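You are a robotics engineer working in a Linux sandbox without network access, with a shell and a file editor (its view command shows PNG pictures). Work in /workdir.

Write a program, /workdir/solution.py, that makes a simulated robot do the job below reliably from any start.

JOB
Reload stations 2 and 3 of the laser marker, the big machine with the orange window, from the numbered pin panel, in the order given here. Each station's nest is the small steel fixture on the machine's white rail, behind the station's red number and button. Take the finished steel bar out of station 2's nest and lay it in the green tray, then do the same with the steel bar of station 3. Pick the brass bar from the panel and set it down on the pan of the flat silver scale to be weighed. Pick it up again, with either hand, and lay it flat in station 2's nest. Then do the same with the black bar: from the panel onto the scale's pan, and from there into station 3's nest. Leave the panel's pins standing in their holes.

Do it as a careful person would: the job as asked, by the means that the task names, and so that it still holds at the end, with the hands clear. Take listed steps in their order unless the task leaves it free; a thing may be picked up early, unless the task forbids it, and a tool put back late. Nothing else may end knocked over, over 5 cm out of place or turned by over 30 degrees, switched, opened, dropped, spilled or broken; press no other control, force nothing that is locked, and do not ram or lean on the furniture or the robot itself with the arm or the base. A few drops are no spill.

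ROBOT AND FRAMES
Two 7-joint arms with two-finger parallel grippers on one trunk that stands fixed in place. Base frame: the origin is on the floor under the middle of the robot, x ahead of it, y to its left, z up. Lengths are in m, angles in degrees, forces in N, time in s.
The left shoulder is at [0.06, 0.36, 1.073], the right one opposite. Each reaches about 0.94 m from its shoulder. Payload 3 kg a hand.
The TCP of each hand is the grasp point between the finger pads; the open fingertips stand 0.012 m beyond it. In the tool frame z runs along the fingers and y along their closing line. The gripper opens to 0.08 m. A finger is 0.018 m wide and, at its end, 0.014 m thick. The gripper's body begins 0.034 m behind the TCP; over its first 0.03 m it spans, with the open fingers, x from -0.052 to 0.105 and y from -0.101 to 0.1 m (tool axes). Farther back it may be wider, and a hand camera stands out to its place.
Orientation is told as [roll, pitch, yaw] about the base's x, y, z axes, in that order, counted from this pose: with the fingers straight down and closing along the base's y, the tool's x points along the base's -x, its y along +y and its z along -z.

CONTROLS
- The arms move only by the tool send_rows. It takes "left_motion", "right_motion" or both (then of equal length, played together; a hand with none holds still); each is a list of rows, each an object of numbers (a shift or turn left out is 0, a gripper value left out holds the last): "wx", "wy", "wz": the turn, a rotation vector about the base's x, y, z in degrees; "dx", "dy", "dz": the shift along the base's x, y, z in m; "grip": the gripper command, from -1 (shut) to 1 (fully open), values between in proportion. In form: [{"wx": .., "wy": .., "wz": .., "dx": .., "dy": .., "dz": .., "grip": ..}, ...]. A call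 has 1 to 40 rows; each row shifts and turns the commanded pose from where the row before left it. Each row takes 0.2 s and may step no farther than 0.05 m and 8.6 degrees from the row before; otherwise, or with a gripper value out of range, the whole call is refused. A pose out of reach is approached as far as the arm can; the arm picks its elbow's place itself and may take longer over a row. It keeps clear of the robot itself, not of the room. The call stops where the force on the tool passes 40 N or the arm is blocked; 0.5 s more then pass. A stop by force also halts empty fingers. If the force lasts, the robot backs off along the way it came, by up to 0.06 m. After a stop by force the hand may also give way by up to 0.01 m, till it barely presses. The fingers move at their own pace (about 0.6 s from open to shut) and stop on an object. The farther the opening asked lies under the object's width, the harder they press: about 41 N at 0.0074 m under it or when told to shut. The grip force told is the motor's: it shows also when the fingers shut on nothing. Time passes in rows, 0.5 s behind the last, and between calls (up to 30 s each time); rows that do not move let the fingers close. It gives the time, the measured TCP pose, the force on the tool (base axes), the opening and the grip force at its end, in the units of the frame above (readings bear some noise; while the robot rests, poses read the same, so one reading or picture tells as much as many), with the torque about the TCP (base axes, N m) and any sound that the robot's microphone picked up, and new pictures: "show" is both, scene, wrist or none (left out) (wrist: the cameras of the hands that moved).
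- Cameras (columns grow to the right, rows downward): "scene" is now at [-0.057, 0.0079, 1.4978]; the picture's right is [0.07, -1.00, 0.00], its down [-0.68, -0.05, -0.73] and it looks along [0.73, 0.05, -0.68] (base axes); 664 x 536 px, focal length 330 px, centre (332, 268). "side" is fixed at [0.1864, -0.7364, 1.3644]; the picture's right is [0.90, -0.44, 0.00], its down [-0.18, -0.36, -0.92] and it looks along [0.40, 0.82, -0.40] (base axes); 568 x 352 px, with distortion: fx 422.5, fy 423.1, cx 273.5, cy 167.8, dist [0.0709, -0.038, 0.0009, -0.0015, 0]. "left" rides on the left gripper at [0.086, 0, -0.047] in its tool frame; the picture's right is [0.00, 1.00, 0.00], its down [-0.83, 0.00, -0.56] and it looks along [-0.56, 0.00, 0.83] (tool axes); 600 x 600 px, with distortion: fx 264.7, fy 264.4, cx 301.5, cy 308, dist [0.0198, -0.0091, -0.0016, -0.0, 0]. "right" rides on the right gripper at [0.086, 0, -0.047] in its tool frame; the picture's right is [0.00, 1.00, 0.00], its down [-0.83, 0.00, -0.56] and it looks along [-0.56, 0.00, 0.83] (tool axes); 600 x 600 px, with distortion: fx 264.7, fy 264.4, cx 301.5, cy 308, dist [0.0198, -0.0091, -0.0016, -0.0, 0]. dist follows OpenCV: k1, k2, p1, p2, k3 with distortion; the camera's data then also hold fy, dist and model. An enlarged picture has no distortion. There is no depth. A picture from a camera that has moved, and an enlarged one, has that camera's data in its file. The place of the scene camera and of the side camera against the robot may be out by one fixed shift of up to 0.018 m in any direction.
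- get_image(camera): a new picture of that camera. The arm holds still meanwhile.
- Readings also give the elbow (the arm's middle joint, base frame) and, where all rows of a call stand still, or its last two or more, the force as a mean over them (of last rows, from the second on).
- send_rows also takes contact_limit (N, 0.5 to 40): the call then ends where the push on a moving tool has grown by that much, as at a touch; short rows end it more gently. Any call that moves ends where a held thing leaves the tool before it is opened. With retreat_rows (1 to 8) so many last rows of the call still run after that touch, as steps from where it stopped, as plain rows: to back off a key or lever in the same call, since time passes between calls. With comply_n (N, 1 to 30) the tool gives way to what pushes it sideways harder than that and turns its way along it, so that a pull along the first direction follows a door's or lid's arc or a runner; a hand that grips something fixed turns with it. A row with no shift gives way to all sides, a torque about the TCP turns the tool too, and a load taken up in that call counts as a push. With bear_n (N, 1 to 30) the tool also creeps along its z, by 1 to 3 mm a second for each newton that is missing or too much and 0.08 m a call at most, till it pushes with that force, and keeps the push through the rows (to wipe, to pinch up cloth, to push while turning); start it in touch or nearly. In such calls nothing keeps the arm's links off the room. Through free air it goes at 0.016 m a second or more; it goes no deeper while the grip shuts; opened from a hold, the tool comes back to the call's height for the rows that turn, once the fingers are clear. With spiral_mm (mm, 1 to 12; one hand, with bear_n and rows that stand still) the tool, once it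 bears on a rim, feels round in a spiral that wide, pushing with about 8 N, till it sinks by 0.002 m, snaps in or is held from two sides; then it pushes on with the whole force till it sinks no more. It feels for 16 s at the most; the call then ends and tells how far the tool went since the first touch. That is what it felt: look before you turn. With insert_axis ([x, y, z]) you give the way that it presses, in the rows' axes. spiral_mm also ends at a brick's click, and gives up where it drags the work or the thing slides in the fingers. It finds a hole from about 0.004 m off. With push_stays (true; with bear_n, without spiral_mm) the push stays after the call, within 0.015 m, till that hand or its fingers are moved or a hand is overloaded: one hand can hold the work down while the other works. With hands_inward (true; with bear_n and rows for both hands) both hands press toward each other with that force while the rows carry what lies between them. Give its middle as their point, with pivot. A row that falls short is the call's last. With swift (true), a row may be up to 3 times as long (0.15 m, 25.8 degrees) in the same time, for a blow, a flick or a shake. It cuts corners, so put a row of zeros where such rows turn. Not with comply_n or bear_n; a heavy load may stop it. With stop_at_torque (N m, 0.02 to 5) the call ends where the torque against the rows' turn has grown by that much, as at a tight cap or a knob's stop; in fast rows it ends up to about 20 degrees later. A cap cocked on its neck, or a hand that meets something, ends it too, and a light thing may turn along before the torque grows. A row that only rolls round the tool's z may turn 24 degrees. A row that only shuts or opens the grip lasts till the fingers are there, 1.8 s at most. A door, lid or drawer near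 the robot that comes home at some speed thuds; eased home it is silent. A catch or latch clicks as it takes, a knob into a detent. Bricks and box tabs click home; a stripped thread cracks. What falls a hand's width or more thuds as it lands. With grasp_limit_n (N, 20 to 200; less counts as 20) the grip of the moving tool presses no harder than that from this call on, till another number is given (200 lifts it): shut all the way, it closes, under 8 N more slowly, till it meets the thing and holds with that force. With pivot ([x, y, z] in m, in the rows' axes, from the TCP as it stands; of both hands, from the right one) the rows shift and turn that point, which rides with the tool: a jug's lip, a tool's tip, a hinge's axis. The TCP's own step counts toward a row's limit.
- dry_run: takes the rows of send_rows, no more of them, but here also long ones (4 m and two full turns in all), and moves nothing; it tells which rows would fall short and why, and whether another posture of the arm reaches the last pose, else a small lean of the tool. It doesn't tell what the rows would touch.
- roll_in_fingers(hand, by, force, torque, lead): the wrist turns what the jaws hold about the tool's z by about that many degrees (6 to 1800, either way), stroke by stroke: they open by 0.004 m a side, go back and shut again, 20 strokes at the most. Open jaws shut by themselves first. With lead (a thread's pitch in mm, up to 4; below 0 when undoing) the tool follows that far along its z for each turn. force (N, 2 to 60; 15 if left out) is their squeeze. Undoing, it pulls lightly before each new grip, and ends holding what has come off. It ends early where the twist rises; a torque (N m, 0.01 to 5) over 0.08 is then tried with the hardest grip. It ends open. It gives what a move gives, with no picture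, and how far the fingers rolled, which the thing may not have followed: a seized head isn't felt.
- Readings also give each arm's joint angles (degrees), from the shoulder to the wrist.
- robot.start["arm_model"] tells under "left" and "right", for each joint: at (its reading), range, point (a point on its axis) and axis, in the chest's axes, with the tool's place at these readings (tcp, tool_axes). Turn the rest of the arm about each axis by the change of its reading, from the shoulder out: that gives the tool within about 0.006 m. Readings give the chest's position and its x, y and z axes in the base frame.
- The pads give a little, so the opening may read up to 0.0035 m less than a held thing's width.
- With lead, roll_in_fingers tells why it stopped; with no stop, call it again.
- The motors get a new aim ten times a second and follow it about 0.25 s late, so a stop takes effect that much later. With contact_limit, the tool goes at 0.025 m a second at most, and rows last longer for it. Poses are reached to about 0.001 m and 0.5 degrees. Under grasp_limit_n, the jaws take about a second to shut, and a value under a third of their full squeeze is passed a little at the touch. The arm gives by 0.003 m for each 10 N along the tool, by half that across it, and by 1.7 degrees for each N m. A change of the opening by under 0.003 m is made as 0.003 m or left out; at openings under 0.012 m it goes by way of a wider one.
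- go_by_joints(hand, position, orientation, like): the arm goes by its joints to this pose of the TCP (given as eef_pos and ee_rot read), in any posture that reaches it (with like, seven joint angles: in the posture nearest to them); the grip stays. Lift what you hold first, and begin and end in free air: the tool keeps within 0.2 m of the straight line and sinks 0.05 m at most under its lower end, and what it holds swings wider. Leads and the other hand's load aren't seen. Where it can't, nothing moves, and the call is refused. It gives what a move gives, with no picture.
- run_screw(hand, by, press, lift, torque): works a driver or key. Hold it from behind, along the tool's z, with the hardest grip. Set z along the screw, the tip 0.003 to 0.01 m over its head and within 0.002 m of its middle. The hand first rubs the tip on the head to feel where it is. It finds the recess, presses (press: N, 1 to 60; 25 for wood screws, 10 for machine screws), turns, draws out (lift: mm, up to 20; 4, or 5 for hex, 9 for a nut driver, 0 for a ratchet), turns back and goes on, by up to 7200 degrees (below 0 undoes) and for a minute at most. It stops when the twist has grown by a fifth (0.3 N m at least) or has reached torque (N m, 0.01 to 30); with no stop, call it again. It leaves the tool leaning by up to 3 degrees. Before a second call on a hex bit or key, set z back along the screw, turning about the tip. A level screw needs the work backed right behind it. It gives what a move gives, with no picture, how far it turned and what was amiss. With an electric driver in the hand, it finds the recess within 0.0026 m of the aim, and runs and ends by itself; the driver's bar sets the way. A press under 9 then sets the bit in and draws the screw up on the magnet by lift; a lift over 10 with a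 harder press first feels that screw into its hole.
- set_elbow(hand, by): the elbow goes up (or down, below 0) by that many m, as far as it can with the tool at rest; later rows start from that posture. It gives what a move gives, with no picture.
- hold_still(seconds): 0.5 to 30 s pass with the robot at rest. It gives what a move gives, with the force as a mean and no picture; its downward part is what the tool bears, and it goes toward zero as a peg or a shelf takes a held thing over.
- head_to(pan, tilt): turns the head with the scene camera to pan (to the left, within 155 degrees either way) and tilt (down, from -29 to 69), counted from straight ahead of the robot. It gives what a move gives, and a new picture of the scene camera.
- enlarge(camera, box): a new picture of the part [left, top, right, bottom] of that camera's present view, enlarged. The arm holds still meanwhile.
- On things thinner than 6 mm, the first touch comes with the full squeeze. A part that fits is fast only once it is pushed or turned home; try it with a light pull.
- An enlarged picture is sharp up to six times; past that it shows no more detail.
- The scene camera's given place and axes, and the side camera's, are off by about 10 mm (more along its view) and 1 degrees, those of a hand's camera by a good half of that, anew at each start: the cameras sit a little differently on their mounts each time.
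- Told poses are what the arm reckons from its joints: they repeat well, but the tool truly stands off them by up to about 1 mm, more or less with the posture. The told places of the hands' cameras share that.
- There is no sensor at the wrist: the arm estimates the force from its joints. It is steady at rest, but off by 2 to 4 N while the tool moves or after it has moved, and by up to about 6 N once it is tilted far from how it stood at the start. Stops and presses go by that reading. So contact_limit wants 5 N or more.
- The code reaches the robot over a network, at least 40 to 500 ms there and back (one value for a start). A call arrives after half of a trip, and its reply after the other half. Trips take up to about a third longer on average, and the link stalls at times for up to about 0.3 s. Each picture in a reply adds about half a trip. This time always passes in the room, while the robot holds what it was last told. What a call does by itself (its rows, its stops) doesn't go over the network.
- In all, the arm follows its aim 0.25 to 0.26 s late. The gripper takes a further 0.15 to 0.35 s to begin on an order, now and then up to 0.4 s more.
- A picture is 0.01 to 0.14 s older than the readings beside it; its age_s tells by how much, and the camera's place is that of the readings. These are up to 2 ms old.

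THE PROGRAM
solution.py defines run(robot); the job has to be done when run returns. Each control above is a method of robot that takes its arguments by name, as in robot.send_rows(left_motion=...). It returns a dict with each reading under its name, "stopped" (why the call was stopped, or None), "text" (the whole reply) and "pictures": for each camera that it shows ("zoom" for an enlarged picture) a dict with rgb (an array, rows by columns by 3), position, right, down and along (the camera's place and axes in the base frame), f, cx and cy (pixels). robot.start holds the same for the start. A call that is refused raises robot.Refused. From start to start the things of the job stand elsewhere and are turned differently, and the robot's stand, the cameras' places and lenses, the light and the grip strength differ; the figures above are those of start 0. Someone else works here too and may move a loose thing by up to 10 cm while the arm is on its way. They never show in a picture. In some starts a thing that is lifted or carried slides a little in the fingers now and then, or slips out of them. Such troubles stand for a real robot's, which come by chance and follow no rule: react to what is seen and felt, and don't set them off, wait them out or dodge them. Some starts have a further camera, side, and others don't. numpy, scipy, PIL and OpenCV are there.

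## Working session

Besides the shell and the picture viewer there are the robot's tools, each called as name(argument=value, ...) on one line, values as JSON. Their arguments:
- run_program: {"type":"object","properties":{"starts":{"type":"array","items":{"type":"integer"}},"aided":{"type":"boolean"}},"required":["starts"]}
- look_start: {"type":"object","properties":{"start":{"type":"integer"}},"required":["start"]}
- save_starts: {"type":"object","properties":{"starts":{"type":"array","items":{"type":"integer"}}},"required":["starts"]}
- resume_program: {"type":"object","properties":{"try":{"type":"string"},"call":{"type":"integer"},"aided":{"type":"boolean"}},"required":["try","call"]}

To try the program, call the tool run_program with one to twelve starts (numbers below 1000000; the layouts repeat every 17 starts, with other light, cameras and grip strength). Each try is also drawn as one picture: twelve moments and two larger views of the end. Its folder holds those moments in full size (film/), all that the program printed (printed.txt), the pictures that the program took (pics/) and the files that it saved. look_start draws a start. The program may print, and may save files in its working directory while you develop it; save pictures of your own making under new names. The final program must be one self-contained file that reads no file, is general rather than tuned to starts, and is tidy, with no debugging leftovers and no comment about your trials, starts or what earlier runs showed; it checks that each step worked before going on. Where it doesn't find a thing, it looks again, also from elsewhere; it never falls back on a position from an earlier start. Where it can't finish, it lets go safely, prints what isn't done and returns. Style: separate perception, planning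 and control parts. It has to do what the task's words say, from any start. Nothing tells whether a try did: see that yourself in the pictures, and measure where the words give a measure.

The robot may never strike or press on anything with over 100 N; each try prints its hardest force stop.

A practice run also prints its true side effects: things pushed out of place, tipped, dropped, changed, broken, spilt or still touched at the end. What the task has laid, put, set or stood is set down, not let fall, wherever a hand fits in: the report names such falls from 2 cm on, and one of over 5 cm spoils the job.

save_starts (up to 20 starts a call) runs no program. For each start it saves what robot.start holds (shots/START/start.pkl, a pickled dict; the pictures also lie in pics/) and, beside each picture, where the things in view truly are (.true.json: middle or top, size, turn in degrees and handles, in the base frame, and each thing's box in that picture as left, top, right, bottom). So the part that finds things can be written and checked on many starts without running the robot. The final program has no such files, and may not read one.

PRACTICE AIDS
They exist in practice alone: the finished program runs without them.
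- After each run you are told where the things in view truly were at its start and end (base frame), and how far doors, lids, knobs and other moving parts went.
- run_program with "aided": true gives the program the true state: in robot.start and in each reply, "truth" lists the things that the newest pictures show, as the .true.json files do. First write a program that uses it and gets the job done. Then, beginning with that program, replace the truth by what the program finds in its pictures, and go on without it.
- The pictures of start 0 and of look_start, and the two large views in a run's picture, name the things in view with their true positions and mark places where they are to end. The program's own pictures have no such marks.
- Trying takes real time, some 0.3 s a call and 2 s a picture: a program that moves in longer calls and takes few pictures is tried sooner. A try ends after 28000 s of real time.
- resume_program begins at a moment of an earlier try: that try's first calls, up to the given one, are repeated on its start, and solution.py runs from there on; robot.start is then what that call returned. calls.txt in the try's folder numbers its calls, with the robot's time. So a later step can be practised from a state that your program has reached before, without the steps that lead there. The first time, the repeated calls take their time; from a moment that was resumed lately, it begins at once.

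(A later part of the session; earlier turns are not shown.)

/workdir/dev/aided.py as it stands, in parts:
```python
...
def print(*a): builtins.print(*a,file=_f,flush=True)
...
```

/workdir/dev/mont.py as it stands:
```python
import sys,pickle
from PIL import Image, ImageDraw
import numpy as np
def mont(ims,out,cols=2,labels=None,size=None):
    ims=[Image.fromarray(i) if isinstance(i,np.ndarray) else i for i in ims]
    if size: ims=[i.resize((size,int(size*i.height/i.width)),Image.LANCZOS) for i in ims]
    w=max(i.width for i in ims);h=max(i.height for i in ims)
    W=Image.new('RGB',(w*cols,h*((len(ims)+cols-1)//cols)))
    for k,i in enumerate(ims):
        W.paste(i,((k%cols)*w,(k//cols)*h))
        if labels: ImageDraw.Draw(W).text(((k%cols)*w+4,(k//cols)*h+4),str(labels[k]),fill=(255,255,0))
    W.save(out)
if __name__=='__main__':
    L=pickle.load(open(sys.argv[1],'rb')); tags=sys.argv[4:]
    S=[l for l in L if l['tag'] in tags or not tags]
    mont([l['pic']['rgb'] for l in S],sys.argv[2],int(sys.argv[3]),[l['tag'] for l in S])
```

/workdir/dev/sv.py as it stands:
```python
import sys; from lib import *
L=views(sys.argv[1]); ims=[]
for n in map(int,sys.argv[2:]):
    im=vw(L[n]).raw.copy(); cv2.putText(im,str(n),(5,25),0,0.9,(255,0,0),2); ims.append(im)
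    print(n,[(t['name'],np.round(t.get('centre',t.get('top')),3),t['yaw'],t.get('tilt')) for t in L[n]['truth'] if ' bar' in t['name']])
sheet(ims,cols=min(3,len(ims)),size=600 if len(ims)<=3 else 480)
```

```bash
cd /workdir; export OMP_NUM_THREADS=1 OPENBLAS_NUM_THREADS=1; python3 dev/sv.py 016_start4 37 38 43 82 83 88; cat src/d_find.py; cat dev/lib.py
```

```text
37 [('steel bar', array([ 0.4 , -0.01,  0.88]), -135.0, 0), ('steel bar', array([ 0.38, -0.04,  0.  ]), -162.0, 0), ('brass bar', array([0.69, 0.35, 0.96]), 135.0, 0), ('black aluminium bar', array([0.64, 0.4 , 0.96]), 135.0, 0)]
38 [('steel bar', array([ 0.4 , -0.01,  0.88]), -135.0, 0), ('steel bar', array([ 0.38, -0.04,  0.  ]), -162.0, 0), ('brass bar', array([0.69, 0.35, 0.96]), 135.0, 0), ('black aluminium bar', array([0.64, 0.4 , 0.96]), 135.0, 0)]
43 [('steel bar', array([ 0.4 , -0.01,  0.88]), -135.0, 0), ('steel bar', array([ 0.38, -0.04,  0.  ]), -162.0, 0), ('brass bar', array([0.69, 0.35, 0.96]), 135.0, 0), ('black aluminium bar', array([0.64, 0.4 , 0.96]), 135.0, 0)]
82 [('steel bar', array([ 0.4 , -0.01,  0.88]), -135.0, 0), ('steel bar', array([ 0.38, -0.04,  0.  ]), -162.0, 0), ('brass bar', array([ 0.82, -0.2 ,  0.92]), 135.0, 0), ('black aluminium bar', array([ 0.48, -0.15,  0.01]), 53.0, 90)]
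83 [('steel bar', array([ 0.4 , -0.01,  0.88]), -135.0, 0), ('steel bar', array([ 0.38, -0.04,  0.  ]), -162.0, 0), ('brass bar', array([ 0.82, -0.2 ,  0.92]), 135.0, 0), ('black aluminium bar', array([ 0.48, -0.15,  0.01]), 53.0, 90)]
88 [('steel bar', array([ 0.4 , -0.01,  0.88]), -135.0, 0), ('steel bar', array([ 0.38, -0.04,  0.  ]), -162.0, 0), ('brass bar', array([ 0.82, -0.2 ,  0.92]), 135.0, 0), ('black aluminium bar', array([ 0.48, -0.15,  0.01]), 53.0, 90)]
# ----------------------------------------------------------------------------
# Perception: the things
# ----------------------------------------------------------------------------

def find_camera_mount(shots, told_mount):
    """The hand camera's pose in the tool frame, from (picture, opening) shots of the fingers."""
    pairs = [(View(picture, told_mount), finger_outline(opening)) for picture, opening in shots]
    plane = make_pose(axes=told_mount[:3, :3])
    view, fingers = pairs[-1]
    poses = search_outline(view, fingers.moved(inverse(plane)), plane, 20 * MM, 0.8 * MM,
                           heights=spaced(27 * MM, 3 * MM))
    poses = [fit_outline(pairs[-1:], pose @ inverse(plane), ANY_WAY, 6).pose for pose in poses]
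    fit = best_fit(pairs, poses, ANY_WAY)
    return inverse(fit.pose) @ told_mount if fit.support > 0.7 else None


def find_colour_cast(picture, opening, mount):
    """The hand camera's gain for each colour."""
    grey = np.median(View(picture, mount).colours(shank_points(opening)), axis=0) + 1
    return grey / grey[1]


def hand_view(picture, tool, opening, mount, cast):
    view = View(picture, tool @ mount, cast)
    for block in hand_blocks(opening):
        view.hide(transform(tool, block))
    return view


@dataclass
class Disc:
    """A red number disc: its number, the ray to it and the angle that it spans."""
    number: int
    origin: np.ndarray
    ray: np.ndarray
    span: float

    def place(self, row):
        return self.origin + self.ray * row.diameter * MM / self.span


def redness(rgb):
    rgb = cv2.GaussianBlur(rgb, (0, 0), 0.7)
    return rgb[..., 0] - rgb[..., 1:].mean(axis=2)


def oval_blobs(mask):
    """Contour, centre and axes of those blobs of a mask that are nearly ellipses."""
    for contour in cv2.findContours(mask.astype(np.uint8), cv2.RETR_EXTERNAL, cv2.CHAIN_APPROX_NONE)[0]:
        if len(contour) >= 16:
            centre, axes, _ = cv2.fitEllipse(contour)
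            if min(axes) > 0.35 * max(axes) and 0.8 < cv2.contourArea(contour) / (np.pi / 4 * np.prod(axes)) < 1.1:
                yield contour[:, 0].astype(float), np.array(centre), axes


def find_red_spots(view):
    """Pixels at which a number disc may lie."""
    red, spots = redness(view.rgb), []
    for level in (90, 60, 35, 22):
        mask = cv2.morphologyEx((red > level).astype(np.uint8), cv2.MORPH_CLOSE, np.ones((3, 3)))
        for _, centre, axes in oval_blobs(mask):
            depth = RAIL.diameter * MM * view.focal / max(axes)
            if 0.15 < depth < 0.7 and view.shows(centre) and all(distance(centre, s) > 6 for s in spots):
                spots.append(centre)
    return spots


def read_digit(paleness_at):
    """The digit on a disc, or None. The function gives the paleness at points of the unit circle."""
    def standard(values):
        return unit(values - values.mean(axis=-1, keepdims=True))

    cells = np.array([[list(digit) for digit in text.split()] for text in DIGITS.strip().split("\n")]) == "#"
    shapes = standard(np.array([cv2.GaussianBlur(cells[:, k].astype(float), (0, 0), 0.5).ravel() for k in range(5)]))
    grid = 0.09 * np.dstack(np.meshgrid(np.arange(10) - 4.5, np.arange(16) - 7.5)).reshape(-1, 2)
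    turned = np.array([grid @ turn(z=angle)[:2, :2] for angle in range(0, 360, 4)])
    likeness = (standard(paleness_at(turned)) @ shapes.T).max(axis=0)
    second, best = np.sort(likeness)[-2:]
    return int(likeness.argmax()) + 1 if best > 0.75 and best > second + 0.06 else None


def read_disc(view, pixel):
    """The number disc at this pixel of an enlarged view, or None."""
    red = redness(view.rgb)
    column, row = np.clip(pixel, 30, view.size - 31).astype(int)
    level = np.percentile(red[row - 30:row + 30, column - 30:column + 30], 80)
    for contour, centre, axes in oval_blobs(red > 0.5 * (level + max(np.median(red), 0))):
        if level < 20 or distance(centre, pixel) > 0.3 * min(axes):
            continue
        origin, ray = place_of(view.pose), view.ray(centre)
        across = unit(np.cross(view.pose[:3, 1], ray))
        plane = np.array([across, np.cross(ray, across)])
        rays = np.array([view.ray(point) for point in contour])
        rim = rays @ plane.T / (rays @ ray)[:, None]
        middle, spans, angle = (np.array(part) for part in cv2.fitEllipse(rim.astype(np.float32) * 1000))
        middle, stretch = middle / 1000, turn(z=angle)[:2, :2] * spans / 2000
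        if np.linalg.norm(np.linalg.solve(stretch, (rim - middle).T), axis=0).std() > 0.025:
            continue
        number = read_digit(lambda points: -sample(
            red, view.project(origin + ray + (points @ stretch.T + middle) @ plane)))
        if number:
            return Disc(number, origin, ray, spans.max() / 1000 + 1 / view.focal)
    return None


def find_row(discs, row):
    """The places of the bars along a row, as {number: pose}, and the numbers that were read."""
    numbers = np.array([disc.number for disc in discs])
    places = np.array([disc.place(row) for disc in discs])
    pitch, members = np.multiply(row.pitch, MM), []
    for a, b in zip(*np.nonzero(numbers[:, None] < numbers)):
        step = (places[b] - places[a]) / (numbers[b] - numbers[a])
        level = abs(places[b, 2] - places[a, 2]) < 0.02
        if level and abs(np.linalg.norm(step) / np.linalg.norm(pitch) - 1) < 0.08:
            misses = np.linalg.norm(places[a] + np.outer(numbers - numbers[a], step) - places, axis=1)
            members = max(members, list(np.flatnonzero(misses < 0.02)), key=len)
    if not members:
        return {}, set()
    step, first = np.polyfit(numbers[members], places[members], 1)
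    heading = np.degrees(np.arctan2(step[1], step[0]) - np.arctan2(pitch[1], pitch[0]))
    middle = numbers[members].mean()
    frame = make_pose(first + middle * step, turn(z=heading)) @ make_pose(np.multiply(row.offset, -MM))
    return ({number: frame @ make_pose((number - middle) * pitch) for number in range(1, 6)},
            set(numbers[members].tolist()))


def find_nest(view, guess, radius):
    """The nest's pose near a guess, from its outline and at last from its four screws, or None."""
    poses = [guess]
    if radius > 2 * MM:
        poses = search_outline(view, NEST, guess, radius, MM, (-3, 0, 3), spaced(radius, 3 * MM))
    rough = best_fit([(view, NEST)], poses, LEVEL, 5)
    fit = fit_outline([(view, NEST_SCREWS)], rough.pose, LEVEL, 3)
    all_four = fit.seen > 0.85 * len(NEST_SCREWS.points)
    return fit.pose if all_four and rough.support > 0.45 and fit.support > 0.7 else None


def greenness(rgb):
    rgb = np.asarray(rgb, float)
    return (rgb[..., 1] - np.maximum(rgb[..., 0], rgb[..., 2])) / (rgb[..., 1] + 20)


def well_seen(fit, outline, share, support):
    return fit.seen > share * len(outline.points) and fit.support > support


def find_tray(view, level, leeway):
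    """The green tray's pose, with its floor within the leeway of this level, or None."""
    count, labels, stats, centres = cv2.connectedComponentsWithStats((greenness(view.rgb) > 0.14).astype(np.uint8))
    if count < 2:
        return None
    largest = 1 + stats[1:, cv2.CC_STAT_AREA].argmax()
    green, guess = MaskView(view, labels == largest), make_pose(view.on_level(centres[largest], level))
    poses = search_outline(green, TRAY, guess, 0.06 + leeway, 3 * MM, range(0, 180, 3), spaced(leeway, 0.012))
    fit = best_fit([(green, TRAY)], poses, LEVEL if leeway else IN_PLANE)
    floor = view.colours(transform(fit.pose, grid_points((0, 0, 0), **TRAY_FLOOR)))
    return fit.pose if well_seen(fit, TRAY, 0.3, 0.6) and np.mean(greenness(floor) > 0.1) > 0.6 else None


def find_scale(view, guess, radius, leeway, swing=180):
    """The scale's pose within a radius, a leeway in height and a swing in heading, or None."""
    poses = search_outline(view, SCALE, guess, radius, 4 * MM, spaced(swing, 4), spaced(leeway, 0.015))
    fit = best_fit([(view, SCALE)], poses, LEVEL if leeway else IN_PLANE)
    tilted = fit_outline([(view, SCALE)], fit.pose, ANY_WAY)
    button = rate_outline([(view, TARE)], tilted.pose)
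    is_scale = well_seen(tilted, SCALE, 0.6, 0.65) and button.support > 0.3 and tilted.pose[2, 2] > 0.995
    return fit.pose if is_scale else None


def has_colour(view, pose, stance, metal):
    """Whether the top of a bar at this pose has the colour of that metal."""
    colours = view.colours(transform(pose, stance.top_lanes.reshape(-1, 3)))
    if len(colours) < 150:
        return False
    colour = red, green, blue = np.median(colours, axis=0)
    yellow = (min(red, green) - blue) / (green + 20) > 0.15
    if metal == "brass":
        return yellow or (colour * view.cast)[:2].min() > 220   # glare washes its colour out
    return not yellow and np.ptp(colour) < 0.3 * (colour.max() + 20) and (metal == "steel" or green < 130)


def is_plain(view, pose, stance):
    """Whether the top of a bar at this pose shows no marks, but for what may cover one side of it."""
    pixels = view.project(transform(pose, stance.top_lanes))
    grey, shown = sample(view.raw, pixels).mean(axis=2), view.shows(pixels)
    bends = (2 * grey[:, 4:-4] - grey[:, 8:] - grey[:, :-8]) * (shown[:, 8:] & shown[:, :-8])
    return np.median(bends.std(axis=1)) < 17


def rate_bar(view, fit, stance):
    """A fit rated anew: a bar shows an edge on each of its four sides, and none runs on past its ends."""
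    def support(outline, unseen):
        rated = rate_outline([(view, outline)], fit.pose)
        return unseen + (rated.support - unseen) * rated.seen / len(outline.points)

    sides = np.mean([max(support(upper, 0.6), support(lower, 0)) for upper, lower in stance.sides])
    running_on = support(stance.beyond_ends, 0)
    return Fit(fit.pose, (fit.support + sides) / 2 - max(running_on - 0.15, 0), fit.seen)


def find_bars(view, metal, stance, guess, radius, leeway, swing=90, possible=lambda pose: True):
    """The fits of a bar of this metal at possible poses near a guess, the best first."""
    def suits(pose):
        return (abs(height_of(pose) - height_of(guess)) < leeway + 3 * MM and possible(pose)
                and has_colour(view, pose, stance, metal))

    cell = max(0.8 * MM, 1.5 * view.pixel_size(place_of(guess)), radius / 120)
    heights = spaced(leeway, 0.05 * (height_of(view.pose) - height_of(guess)))
    poses = search_outline(view, stance.outline, guess, radius, cell, spaced(swing, 3), heights, 300)
    fits = [fit_outline([(view, stance.outline)], pose, LEVEL if leeway else IN_PLANE)
            for pose in islice(filter(suits, poses), 24)]
    fits = [rate_bar(view, fit, stance) for fit in fits if suits(fit.pose) and is_plain(view, fit.pose, stance)]
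    return [fit for fit in sorted(fits, key=lambda fit: -fit.support) if fit.support > 0.55]


import glob,pickle,sys
import numpy as np, cv2
from PIL import Image
for _f in sorted(glob.glob('/workdir/src/[a-y]_*.py')): exec(compile(open(_f).read(),_f,'exec'))
from mont import mont
np.set_printoptions(precision=2,suppress=True,linewidth=170)
U=np.array([1,1,0])/2**.5; V=np.array([-1,1,0])/2**.5; M=np.stack([U,V,UP],1)
def load(r):
    return {l['tag']:l for l in pickle.load(open(glob.glob(f'/workdir/runs/{r}/log.pkl')[-1],'rb'))}
def tool_of(l): return make_pose(l['p'],l['R'])
def draw(view,outlines,scale=1,crop=None):
    im=cv2.resize(view.raw,None,fx=scale,fy=scale,interpolation=cv2.INTER_CUBIC)
    for o in outlines:
        idx,n,g=view.match(o); px=(view.project(o.points[idx])+.5)*scale-.5
        for p,e in zip(px,g):
            cv2.circle(im,(int(p[0]*16),int(p[1]*16)),16,(0,255,0) if abs(e)<1.2 else (255,0,255),-1,cv2.LINE_AA,4)
    if crop: im=im[crop[1]*scale:crop[3]*scale,crop[0]*scale:crop[2]*scale]
    return im
def six(p): return np.r_[p[:3,3]*1e3,Rotation.from_matrix(p[:3,:3]).as_rotvec(degrees=True)]
import os
def mounts(r):
    """calibrated mounts of a logged run (cached per start number)"""
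    n=r.split('start')[1]; f=f'/workdir/dev/mount_{n}.pkl'
    if os.path.exists(f): return pickle.load(open(f,'rb'))
    out={}
    g=glob.glob(f'/workdir/runs/009_start{n}'); L=load(f'009_start{n}' if g else f'007_start{n}')
    for s in ('right','left'):
        ls=[L[f'{s}_g80'],L[f'{s}_g24']] if g else [L[f'{s}_f80'],L.get('s2_pick0_far' if s=='right' else 'braL_pick0_far',L[f'{s}_f80'])]
        out[s]=find_camera_mount([(undist(l['pic']),l['open']) for l in ls],inverse(tool_of(ls[0]))@camera_pose(ls[0]['pic']))
    pickle.dump(out,open(f,'wb')); return out
def undist(pic):
    if 'dist' not in pic: return pic
    K=np.array([[pic['f'],0,pic['cx']-.5],[0,pic['fy'],pic['cy']-.5],[0,0,1]]); K2=K.copy(); K2[1,1]=K[0,0]
    return dict(pic,rgb=cv2.undistort(pic['rgb'],K,np.array(pic['dist'],float),None,K2))
def view_of(l,m,pic=None): return hand_view(undist(l['pic']),tool_of(l),l['open'],m[l['side']],find_colour_cast(undist(l['pic']),l['open'],m[l['side']]))
def rectify(view,pose,ra,rb,res):
    a,b=np.meshgrid(np.arange(ra[0],ra[1],res),np.arange(rb[0],rb[1],res))
    return sample(view.raw,view.project(transform(pose,np.dstack([a,b,0*a])*MM)))
def true(l,name,near=None):
    c=[t for t in l['truth'] if t['name']==name]
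    if not c: return None
    t=min(c,key=lambda t:0 if near is None else distance(t.get('centre',t.get('top')),near))
    return make_pose(t.get('centre',t.get('top')),turn(z=t['yaw']-90))

def views(r):
    L=pickle.load(open(glob.glob(f'/workdir/runs/{r}/views.pkl')[-1],'rb'))
    C={}
    for l in L:
        if l['side'] not in C: C[l['side']]=find_colour_cast(pic_of(l),l['open'],l['mount'])
        l['cast']=C[l['side']]
    return L
def pic_of(l): return dict(rgb=cv2.imdecode(l['png'],1),f=l['f'],cx=l['c'][0],cy=l['c'][1])
def vw(l): return hand_view(pic_of(l),l['tool'],l['open'],l['mount'],l['cast'])
def sheet(ims,path='/workdir/pics/t.png',cols=3,size=None):
    if size: ims=[cv2.resize(i,(size,size),interpolation=cv2.INTER_AREA) for i in ims]
    while len(ims)%cols: ims=ims+[np.zeros_like(ims[0])]
    Image.fromarray(np.vstack([np.hstack(ims[i:i+cols]) for i in range(0,len(ims),cols)])).save(path)

def find_bar(*a,**k): return next(iter(find_bars(*a,**k)),None)
```

View /workdir/pics/t.png

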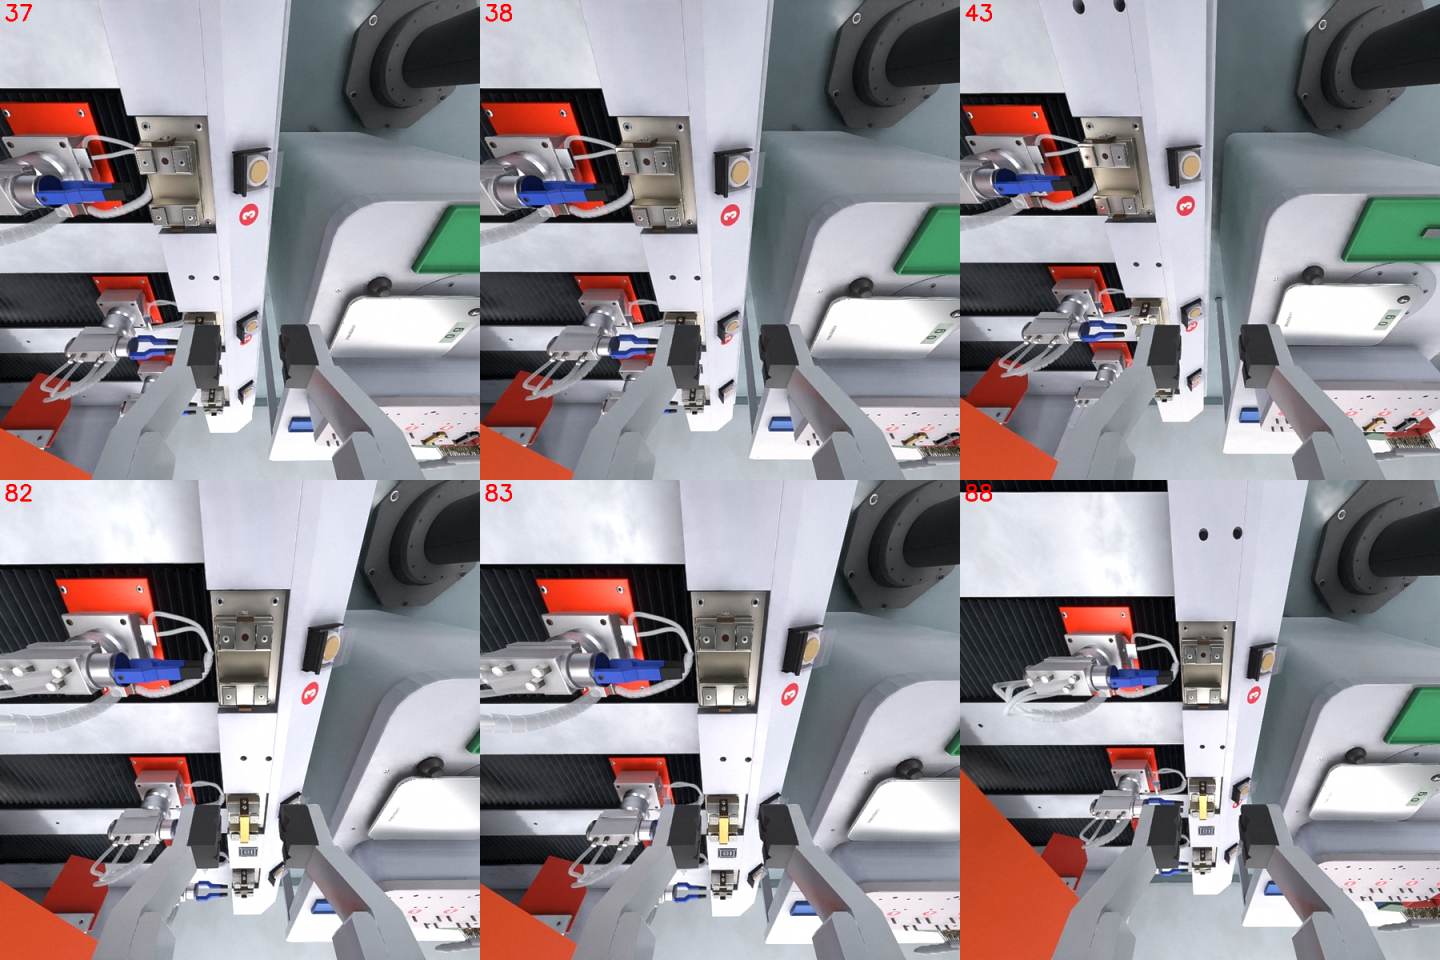

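```bash
cd /workdir; ls runs/016_start4 runs/016_start4/film; sed -n '428,436p' runs/016_start4/calls.txt | cut -c1-400; for s in 12 16 7 10; do echo "=== $s"; grep -nE "INJECT|FAILED|STOP|HEARD| ! " runs/016_start$s/trace.txt | cut -c1-130; done
```

```text
runs/016_start4:
calls.txt
film
film.png
finds.pkl
pics
printed.txt
solution.py
trace.txt
views.pkl

runs/016_start4/film:
00_0s.png
01_31s.png
02_62s.png
03_88s.png
04_111s.png
05_149s.png
06_202s.png
07_253s.png
08_324s.png
09_405s.png
10_529s.png
11_654s.png
428 607.2 s dry_run
429 608.2 s send_rows
430 608.4 s enlarge
431 613.0 s dry_run
432 616.0 s send_rows
433 618.2 s send_rows
434 618.3 s dry_run
435 619.3 s send_rows
436 622.3 s send_rows
=== 12
14:  54.5  54    INJECT (467.2 59.8 965.6 h-135.3)
15:  54.5  54   ! put_in_tray Slipped('the bar slipped out of the fingers')
23:  77.0  72    STOP stopped in row 4 (right hand): the held thing left the tool; the commanded pose 
24:  77.0  72   ! put_in_tray Slipped('the bar slipped out of the fingers')
46: 139.2 118    INJECT (644.0 -281.9 965.3 h-135.0)
47: 139.2 118   ! put_in_tray Slipped('the bar slipped out of the fingers')
72: 226.4 176    INJECT (595.6 227.7 1009.4 h-135.4)
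73: 226.4 176   ! put_on_scale Slipped('the bar slipped out of the fingers')
87: 275.1 209   ! put_on_scale Mishap("the brass bar doesn't lie where it should")
102: 335.9 241   ! put_on_scale Mishap("the brass bar doesn't lie where it should")
117: 395.1 272   ! put_on_scale Mishap("the brass bar doesn't lie where it should")
141: 488.7 328    INJECT (545.1 183.0 965.2 h-134.3)
142: 488.7 328   ! put_in_nest Slipped('the bar slipped out of the fingers')
165: 555.5 379    INJECT (593.6 260.7 1009.3 h-134.9)
166: 555.5 379   ! put_on_scale Slipped('the bar slipped out of the fingers')
186: 623.5 429    HEARD heard: thud
187: 624.8 430    INJECT (684.8 -289.9 965.2 h-134.7)
188: 624.8 430   ! put_in_nest Slipped('the bar slipped out of the fingers')
192: 639.3 437    STOP stopped in row 8 (right hand): the force on the tool passed its limit at 40 N (t
193: 639.3 437   ! pick Mishap('the hand met something')
197: 655.8 444   ! pick Mishap('the hand met something')
200: 669.3 451   ! pick Mishap('the hand met something')
204: 685.8 458    STOP stopped in row 8 (right hand): the force on the tool passed its limit at 40 N (t
205: 685.8 458   ! pick Mishap('the hand met something')
209: 702.7 465   ! pick Mishap('the hand met something')
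213: 720.0 472   ! pick Mishap('the hand met something')
222: 756.4 490   ! pick Mishap('the hand met something')
223: 756.4 490  ! reload Mishap('the hand met something')
224: 756.4 490  ! FAILED lay the black bar in station 3 the hand met something
=== 16
14:  46.1  55    INJECT (760.7 -168.6 967.2 h-134.8)
15:  46.1  55   ! put_in_tray Slipped('the bar slipped out of the fingers')
19:  59.1  62   ! pick Mishap('the hand met something')
25:  77.7  78     ! come_down Mishap('the hand met something')
26:  77.7  78    ! grasp Mishap('the hand met something')
27:  77.7  78   ! pick Mishap('the hand met something')
34:  97.9  94     ! come_down Mishap('the hand met something')
35:  97.9  94    ! grasp Mishap('the hand met something')
36:  97.9  94   ! pick Mishap('the hand met something')
43: 118.0 111     ! come_down Mishap('the hand met something')
44: 118.0 111    ! grasp Mishap('the hand met something')
45: 118.0 111   ! pick Mishap('the hand met something')
50: 133.4 119   ! pick Mishap('the hand met something')
57: 155.4 134     ! come_down Mishap('the hand met something')
58: 155.4 134    ! grasp Mishap('the hand met something')
59: 155.4 134   ! pick Mishap('the hand met something')
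66: 178.2 151     ! come_down Mishap('the hand met something')
67: 178.2 151    ! grasp Mishap('the hand met something')
68: 178.2 151   ! pick Mishap('the hand met something')
69: 178.2 151  ! unload Mishap('the hand met something')
70: 178.2 151  ! FAILED lay the steel bar of station 2 in the tray the hand met something
81: 202.1 170    HEARD heard: thud
82: 203.3 171    INJECT (591.2 -286.9 966.0 h-134.8)
83: 203.3 171   ! put_in_tray Slipped('the bar slipped out of the fingers')
92: 230.3 189     ! come_down Mishap('the hand met something')
93: 230.3 189    ! grasp Mishap('the hand met something')
94: 230.3 189   ! pick Mishap('the hand met something')
106: 270.2 207   ! pick Mishap('the hand met something')
113: 293.9 224     ! come_down Mishap('the hand met something')
114: 293.9 224    ! grasp Mishap('the hand met something')
115: 293.9 224   ! pick Mishap('the hand met something')
125: 325.3 245     ! come_down Mishap('the hand met something')
126: 325.3 245    ! grasp Mishap('the hand met something')
127: 325.3 245   ! pick Mishap('the hand met something')
141: 370.3 270     ! come_down Mishap('the hand met something')
142: 370.3 270    ! grasp Mishap('the hand met something')
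143: 370.3 270   ! pick Mishap('the hand met something')
148: 388.7 277   ! pick Mishap('the hand met something')
153: 406.8 284   ! pick Mishap('the hand met something')
154: 406.8 284  ! unload Mishap('the hand met something')
155: 406.8 284  ! FAILED lay the steel bar of station 3 in the tray the hand met something
165: 429.6 303    INJECT (686.7 353.7 1009.3 h-134.7)
166: 429.6 303   ! put_on_scale Slipped('the bar slipped out of the fingers')
189: 506.8 357    INJECT (589.8 48.7 965.9 h-135.9)
190: 506.8 357   ! put_in_nest Slipped('the bar slipped out of the fingers')
213: 566.2 408    INJECT (635.3 403.9 1009.7 h-134.9)
214: 566.2 408   ! put_on_scale Slipped('the bar slipped out of the fingers')
234: 628.5 456    HEARD heard: thud
235: 629.8 457    INJECT (660.8 -357.4 966.2 h-135.1)
236: 629.8 457   ! put_in_nest Slipped('the bar slipped out of the fingers')
240: 643.3 464    STOP stopped in row 8 (right hand): the force on the tool passed its limit at 40 N (t
241: 643.3 464   ! pick Mishap('the hand met something')
245: 659.1 471   ! pick Mishap('the hand met something')
249: 675.5 478   ! pick Mishap('the hand met something')
253: 691.6 485   ! pick Mishap('the hand met something')
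257: 707.7 492   ! pick Mishap('the hand met something')
261: 723.5 499   ! pick Mishap('the hand met something')
265: 740.5 506   ! pick Mishap('the hand met something')
266: 740.5 506  ! reload Mishap('the hand met something')
267: 740.5 506  ! FAILED lay the black bar in station 3 the hand met something
=== 7
14:  69.5  55    HEARD heard: thud
15:  71.1  56    INJECT (492.6 -10.0 967.8 h-135.7)
16:  71.1  56   ! put_in_tray Slipped('the bar slipped out of the fingers')
21:  88.5  69     ! come_down Mishap('the hand met something')
22:  88.5  69    ! grasp Mishap('the hand met something')
23:  88.5  69   ! pick Mishap('the hand met something')
45: 168.9 119    INJECT (646.2 -372.5 967.7 h-134.9)
46: 168.9 119   ! put_in_tray Slipped('the bar slipped out of the fingers')
70: 255.1 170    INJECT (538.3 168.1 1009.9 h-135.0)
71: 255.1 170   ! put_on_scale Slipped('the bar slipped out of the fingers')
92: 337.3 220    INJECT (519.5 141.2 966.2 h-134.2)
93: 337.3 220   ! put_in_nest Slipped('the bar slipped out of the fingers')
117: 418.0 271    INJECT (570.0 257.6 1009.6 h-135.2)
118: 418.0 271   ! put_on_scale Slipped('the bar slipped out of the fingers')
138: 500.4 321    INJECT (660.6 -359.2 966.4 h-135.4)
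139: 500.4 321   ! put_in_nest Slipped('the bar slipped out of the fingers')
143: 517.5 328   ! pick Mishap('the hand met something')
147: 536.5 335   ! pick Mishap('the hand met something')
151: 555.8 342   ! pick Mishap('the hand met something')
155: 575.0 349   ! pick Mishap('the hand met something')
159: 593.7 356   ! pick Mishap('the hand met something')
163: 613.3 363   ! pick Mishap('the hand met something')
167: 633.6 370   ! pick Mishap('the hand met something')
168: 633.6 370  ! reload Mishap('the hand met something')
169: 633.6 370  ! FAILED lay the black bar in station 3 the hand met something
=== 10
14:  49.8  50    INJECT (822.7 -195.7 966.2 h-135.5)
15:  49.8  50   ! put_in_tray Slipped('the bar slipped out of the fingers')
42: 131.7 106    INJECT (357.3 55.1 966.8 h-134.8)
43: 131.7 106   ! put_in_tray Slipped('the bar slipped out of the fingers')
67: 206.4 161    INJECT (620.9 275.6 1008.0 h-135.3)
68: 206.4 161   ! put_on_scale Slipped('the bar slipped out of the fingers')
88: 284.3 212    ! grasp Mishap('the fingers have missed the brass bar')
89: 284.3 212   ! pick Mishap('the fingers have missed the brass bar')
98: 310.8 232     INJECT (492.3 228.1 965.7 h-134.4)
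99: 310.8 232    ! put_on_scale Slipped('the bar slipped out of the fingers')
100: 310.8 232   ! put_in_nest Slipped('the bar slipped out of the fingers')
113: 348.3 253   ! pick Trouble('the brass bar is not in sight')
114: 348.3 253  ! reload Trouble('the brass bar is not in sight')
115: 348.3 253  ! FAILED lay the brass bar in station 2 the brass bar is not in sight
125: 379.7 273    INJECT (552.5 233.4 1008.0 h-134.8)
126: 379.7 273   ! put_on_scale Slipped('the bar slipped out of the fingers')
145: 438.0 320    ! grasp Mishap("the fingers don't get down beside the black bar")
146: 438.0 320   ! pick Mishap("the fingers don't get down beside the black bar")
153: 452.2 335    ! grasp Mishap("the fingers don't get down beside the black bar")
154: 452.2 335   ! pick Mishap("the fingers don't get down beside the black bar")
161: 466.6 350    ! grasp Mishap("the fingers don't get down beside the black bar")
162: 466.6 350   ! pick Mishap("the fingers don't get down beside the black bar")
169: 480.5 365    ! grasp Mishap("the fingers don't get down beside the black bar")
170: 480.5 365   ! pick Mishap("the fingers don't get down beside the black bar")
177: 494.3 380    ! grasp Mishap("the fingers don't get down beside the black bar")
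178: 494.3 380   ! pick Mishap("the fingers don't get down beside the black bar")
185: 508.2 395    ! grasp Mishap("the fingers don't get down beside the black bar")
186: 508.2 395   ! pick Mishap("the fingers don't get down beside the black bar")
193: 521.7 410    ! grasp Mishap("the fingers don't get down beside the black bar")
194: 521.7 410   ! pick Mishap("the fingers don't get down beside the black bar")
201: 535.5 425    ! grasp Mishap("the fingers don't get down beside the black bar")
202: 535.5 425   ! pick Mishap("the fingers don't get down beside the black bar")
203: 535.5 425  ! reload Mishap("the fingers don't get down beside the black bar")
204: 535.5 425  ! FAILED lay the black bar in station 3 the fingers don't get down beside the black bar
```

View /workdir/start0/pics/000_scene.png

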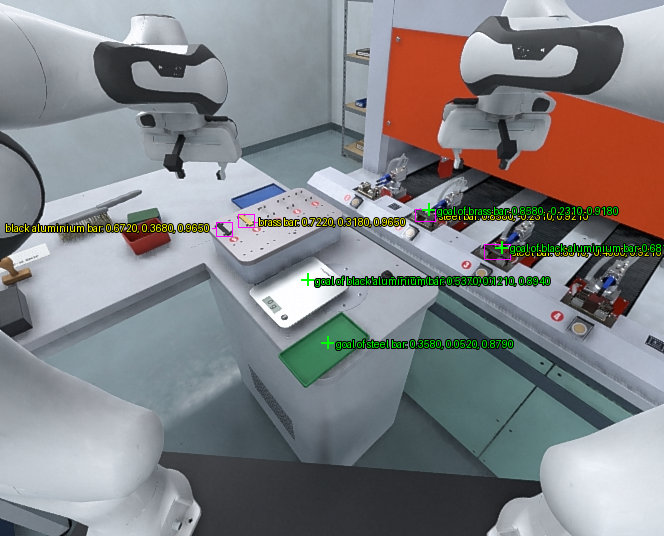

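```bash
cd /workdir; cat dev/resume.py; sed -n '186,193p' runs/016_start12/trace.txt | cut -c1-150;  sed -n '235,241p' runs/016_start16/trace.txt | cut -c1-150; sed -n '458,466p' runs/016_start16/calls.txt
cp solution.py /tmp/solution_inject.py
cat > solution.py <<'E'
import numpy as np
def run(robot):
    s=robot.start
    print(s['text'][:1500])
    r=robot.head_to(pan=-30,tilt=25)
    try: robot.get_image(camera='side')
    except Exception as e: print(e)
    robot.get_image(camera='right')
E
```

```text
def _run(robot):
    robot.start=dict(robot.start,pictures={s:robot.get_image(camera=s)['pictures'][s] for s in('left','right')})
    job=Job(robot); job.survey()
    try: job.weigh('brass',2)
    except Trouble as e: builtins.print(e)
 623.5 429    HEARD heard: thud
 624.8 430    INJECT (684.8 -289.9 965.2 h-134.7)
 624.8 430   ! put_in_nest Slipped('the bar slipped out of the fingers')
 624.8 430   > pick right black(685.1 -289.9 956.2 h45.4) 0
 627.7 434    - find_bars  = (679.7 -336.0 871.0 h134.7) s0.63 n252 #78  r0.2 l0.028 ERR [-250.5    1.6  -50. ] -0.3 tilt 0 
 627.7 434    - find_bars  = (655.0 -364.5 872.0 h-35.2) s0.65 n264 #78 E r0.2 l0.028 ERR [-288.1   -1.1  -49. ] 9.8 tilt 0 
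 639.3 437    STOP stopped in row 8 (right hand): the force on the tool passed its limit at 40 N (t
 639.3 437   ! pick Mishap('the hand met something')
 629.8 457    INJECT (660.8 -357.4 966.2 h-135.1)
 629.8 457   ! put_in_nest Slipped('the bar slipped out of the fingers')
 629.8 457   > pick right black(660.8 -357.2 957.2 h45.1) 0
 632.3 461    - find_bars  = None #87  r0.2 l0.029  
 632.3 461    - find_bars  = (618.7 -392.8 871.7 h138.1) s0.67 n234 #87 E r0.2 l0.029 ERR [-268.8  -23.7  -22.3] 15.1 tilt 90 
 643.3 464    STOP stopped in row 8 (right hand): the force on the tool passed its limit at 40 N (t
 643.3 464   ! pick Mishap('the hand met something')
458 631.0 s send_rows
459 631.1 s dry_run
460 632.3 s send_rows
461 632.4 s enlarge
462 638.3 s dry_run
463 641.1 s send_rows
464 643.3 s send_rows
465 643.4 s dry_run
466 644.4 s send_rows
```

resume_program(try="016_start4", call=433)

```text
start 4: the program ran to its end; ended at 620 s after 3 calls; force stops 1, the hardest at 40 N; side effects: bar on the floor; black on the floor; bar was dropped, not set down; black was dropped, not set down; picture: runs/017_start4/film.png
truly, at the start (base frame, m): steel bar middle [0.823, -0.196, 0.921], turned 135.0 degrees; done tray top [0.421, -0.031, 0.879], turned 135.0 degrees; steel bar middle [0.646, -0.372, 0.921], turned 135.0 degrees; brass bar middle [0.687, 0.353, 0.965], turned 135.0 degrees; parts scale pan top [0.601, 0.037, 0.894], turned -135.0 degrees; station two nest top [0.823, -0.196, 0.918], turned 135.0 degrees; black aluminium bar middle [0.636, 0.404, 0.965], turned 135.0 degrees; station three nest top [0.646, -0.372, 0.918], turned 135.0 degrees; locating pin middle [0.661, 0.342, 0.963], turned 135.0 degrees; locating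 pin middle [0.676, 0.327, 0.963], turned 135.0 degrees; locating pin middle [0.625, 0.378, 0.963], turned 135.0 degrees; locating pin middle [0.61, 0.393, 0.963], turned 135.0 degrees; station three button flap middle [0.577, -0.317, 0.893], turned to -0.0 degrees (shut 0.0, open 115.0); locating pin middle [0.711, 0.292, 0.963], turned 135.0 degrees; station three start button middle [0.583, -0.322, 0.891], slid to -0.0 (shut 0.0, open 0.004); locating pin middle [0.727, 0.277, 0.963], turned 135.0 degrees
truly, at the end (base frame, m): steel bar middle [0.396, -0.006, 0.882], turned -135.0 degrees; done tray top [0.421, -0.031, 0.879], turned 135.0 degrees; brass bar middle [0.823, -0.195, 0.921], turned 135.0 degrees; parts scale pan top [0.601, 0.037, 0.894], turned -135.0 degrees; station two nest top [0.823, -0.196, 0.918], turned 135.0 degrees; black aluminium bar middle [0.483, -0.154, 0.006], turned 53.0 degrees; station three nest top [0.646, -0.372, 0.918], turned 135.0 degrees; station three upper jaw middle [0.697, -0.423, 0.931], slid to -0.0 (shut 0.0, open 0.004); station three lower jaw middle [0.697, -0.423, 0.911], slid to -0.0 (shut 0.0, open 0.004); station three start button middle [0.583, -0.322, 0.891], slid to -0.0 (shut 0.0, open 0.004); station three button flap middle [0.577, -0.317, 0.893], turned to -0.0 degrees (shut 0.0, open 115.0); station three swivel head middle [0.759, -0.478, 0.913], turned to 0.0 degrees (shut 0.0, open 180.0); station three lift middle [0.751, -0.478, 0.862], slid to -0.0 (shut 0.0, open 0.011); station three carriage middle [0.748, -0.471, 0.842], slid to 0.0 (shut -0.26, open 0.046); station four upper jaw middle [0.52, -0.6, 0.931], slid to -0.0 (shut 0.0, open 0.004); station four lower jaw middle [0.52, -0.6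, 0.911], slid to -0.0 (shut 0.0, open 0.004)
truly, parts that move: station three button flap turns from 0 (shut) to 115 (open) degrees: -0 at the start, -0 to -0 on the way, -0 at the end; station three start button slides from 0 (shut) to 4 (open) mm: -0 at the start, -0 to -0 on the way, -0 at the end; station three upper jaw slides from 0 (shut) to 4 (open) mm: -0 at the start, -0 to -0 on the way, -0 at the end; station two upper jaw slides from 0 (shut) to 4 (open) mm: -0 at the start, -0 to -0 on the way, -0 at the end; station two lower jaw slides from 0 (shut) to 4 (open) mm: -0 at the start, -0 to -0 on the way, -0 at the end; station two start button slides from 0 (shut) to 4 (open) mm: -0 at the start, -0 to -0 on the way, -0 at the end; station two button flap turns from 0 (shut) to 115 (open) degrees: -0 at the start, -0 to -0 on the way, -0 at the end; station two swivel head turns from 0 (shut) to 180 (open) degrees: 0 at the start, 0 to 0 on the way, 0 at the end
clock: 618.2
left_eef_pos: [0.4595, 0.4504, 1.1403]
left_ee_rot: [0.1, 0.0, 0.0]
left_ft_force: [-0.4, 0.4, -1.1]
left_wrist_torque: [0.05, 0.01, 0.0]
left_opening: 0.024
left_grasp_force: 0.0
left_joint angles: [10.5, -28.7, -19.8, 135.3, -9.9, 72.1, -3.9]
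left_elbow: [-0.017, 0.4032, 1.3881]
right_eef_pos: [0.621, -0.3898, 0.935]
right_ee_rot: [0.0, 0.0, -41.2]
right_ft_force: [-1.4, 0.7, 1.1]
right_wrist_torque: [-0.1, -0.06, 0.05]
right_opening: 0.025
right_grasp_force: 0.1
right_joint angles: [-3.8, 12.6, 0.7, 123.8, -0.3, 43.6, 38.4]
right_elbow: [0.2088, -0.3689, 1.363]
right joints allow a turn about the tool's z of: [80.0, -280.0]
chest position: [-0.0001, 0.0001, 1.0731]
chest axes: [[1.0, 0.0, 0.0], [0.0, 1.0, 0.0], [0.0, 0.0, 1.0]]
head pan, tilt: [2.5, 42.9]
stops so far: 1, the hardest at 40 N
stopped in row 8 (right hand): the force on the tool passed its limit at 40 N (the readings are from after the stop); the commanded pose is now the measured one
```

```bash
cd /workdir; cp /tmp/solution_inject.py solution.py; for f in runs/01[0-4]_*/trace.txt; do grep -nE -B2 -A3 "Slipped" $f | grep -vE "come_down" | cut -c1-140 | sed "s|^|$(basename $(dirname $f)) |"; done; sed -n '14,24p' runs/016_start12/trace.txt | cut -c1-150;
```

```text
011_start1 13-  47.5  57   > put_in_tray right steel(858.2 -231.0 920.6 h45.3)
011_start1 14-  49.9  60    STOP stopped in row 1 (right hand): the held thing left the tool; the commanded pose 
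011_start1 15:  49.9  60   ! put_in_tray Slipped('the bar slipped out of the fingers')
011_start1 16-  49.9  60   > pick right steel(853.6 -228.4 963.7 h45.4) 16
011_start1 17-  52.6  64    - find_bar  = (864.9 -243.0 922.3 h45.0) s0.81 n291 #32 r0.13 l0.029 ERR [ -2.9 -12.7   1.3] 0.0 tilt 180 cpu13
011_start1 18-  68.1  67    - find_bar  = (870.0 -239.7 917.2 h44.9) s0.72 n226 #33 r0.008 l0.004 ERR [  3.1 -13.9  -3.8] -0.1 tilt 180 
012_start24 14-  49.3  50    STOP stopped in row 5 (right hand): the held thing left the tool; the commanded pose 
012_start24 15-  49.3  50    HEARD heard: thud
012_start24 16:  49.3  50   ! put_in_tray Slipped('the bar slipped out of the fingers')
012_start24 17-  49.3  50   > pick right steel(698.4 -127.7 963.7 h44.4) 8
012_start24 18-  50.5  51    HEARD heard: thud
012_start24 19-  52.0  54    - find_bar  = (648.5 -213.8 893.2 h45.0) s0.83 n192 #24 r0.13 l0.032 ERR [113.6 110.1 -27.8] 0.0 tilt 0 cpu16
014_start24 40- 127.8 107   > put_on_scale left brass(686.8 352.0 965.8 h44.8)
014_start24 41- 129.7 110    STOP stopped in row 1 (left hand): the held thing left the tool; the commanded pose i
014_start24 42: 129.7 110   ! put_on_scale Slipped('the bar slipped out of the fingers')
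014_start24 43- 129.7 110   > pick left brass(681.5 345.0 1001.8 h44.8) 0
014_start24 44- 132.4 114    - find_bar  = (695.1 363.1 932.9 h38.3) s0.59 n291 #39  r0.2 l0.050 ERR [ 15.7  -1.4 -36.1] -3.7 tilt 90 cpu6
014_start24 45- 132.4 114    - find_bar  = (682.7 351.8 970.6 h45.0) s0.94 n190 #39 E r0.2 l0.050 ERR [-1.1 -0.6  1.6] 3.0 tilt 90 cpu6
  54.5  54    INJECT (467.2 59.8 965.6 h-135.3)
  54.5  54   ! put_in_tray Slipped('the bar slipped out of the fingers')
  54.5  54   > pick right steel(467.5 59.8 960.9 h44.8) 16
  57.4  58    - find_bars  = (511.5 31.4 876.4 h-35.7) s0.80 n291 #25  r0.2 l0.028 ERR [-0.8 -1.4 -2.6] -0.7 tilt 11 
  66.8  62    - find_bars  = (511.7 31.1 876.7 h-35.4) s0.71 n226 #26  r0.02 l0.028 ERR [-0.8 -1.8 -2.3] -0.4 tilt 11 
  66.8  66    > grasp right steel(511.7 31.1 876.7 h-35.4) (511.7 31.1 879.7 h144.6) 0.013 ERR [-0.8 -1.8 -2.3] -0.4 tilt 11
  71.0  68     - come_down  = None miss [ 0.1 -0.  -0.6] 0.39 goal (511.7 31.1 893.7 h144.6) 
  73.9  69     - feel_to  = True (511.9 31.4 891.1 h144.2) tips 877.1 
  75.2  70   > put_in_tray right steel(511.7 31.1 876.7 h-35.4)
  77.0  72    STOP stopped in row 4 (right hand): the held thing left the tool; the commanded pose 
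  77.0  72   ! put_in_tray Slipped('the bar slipped out of the fingers')
```

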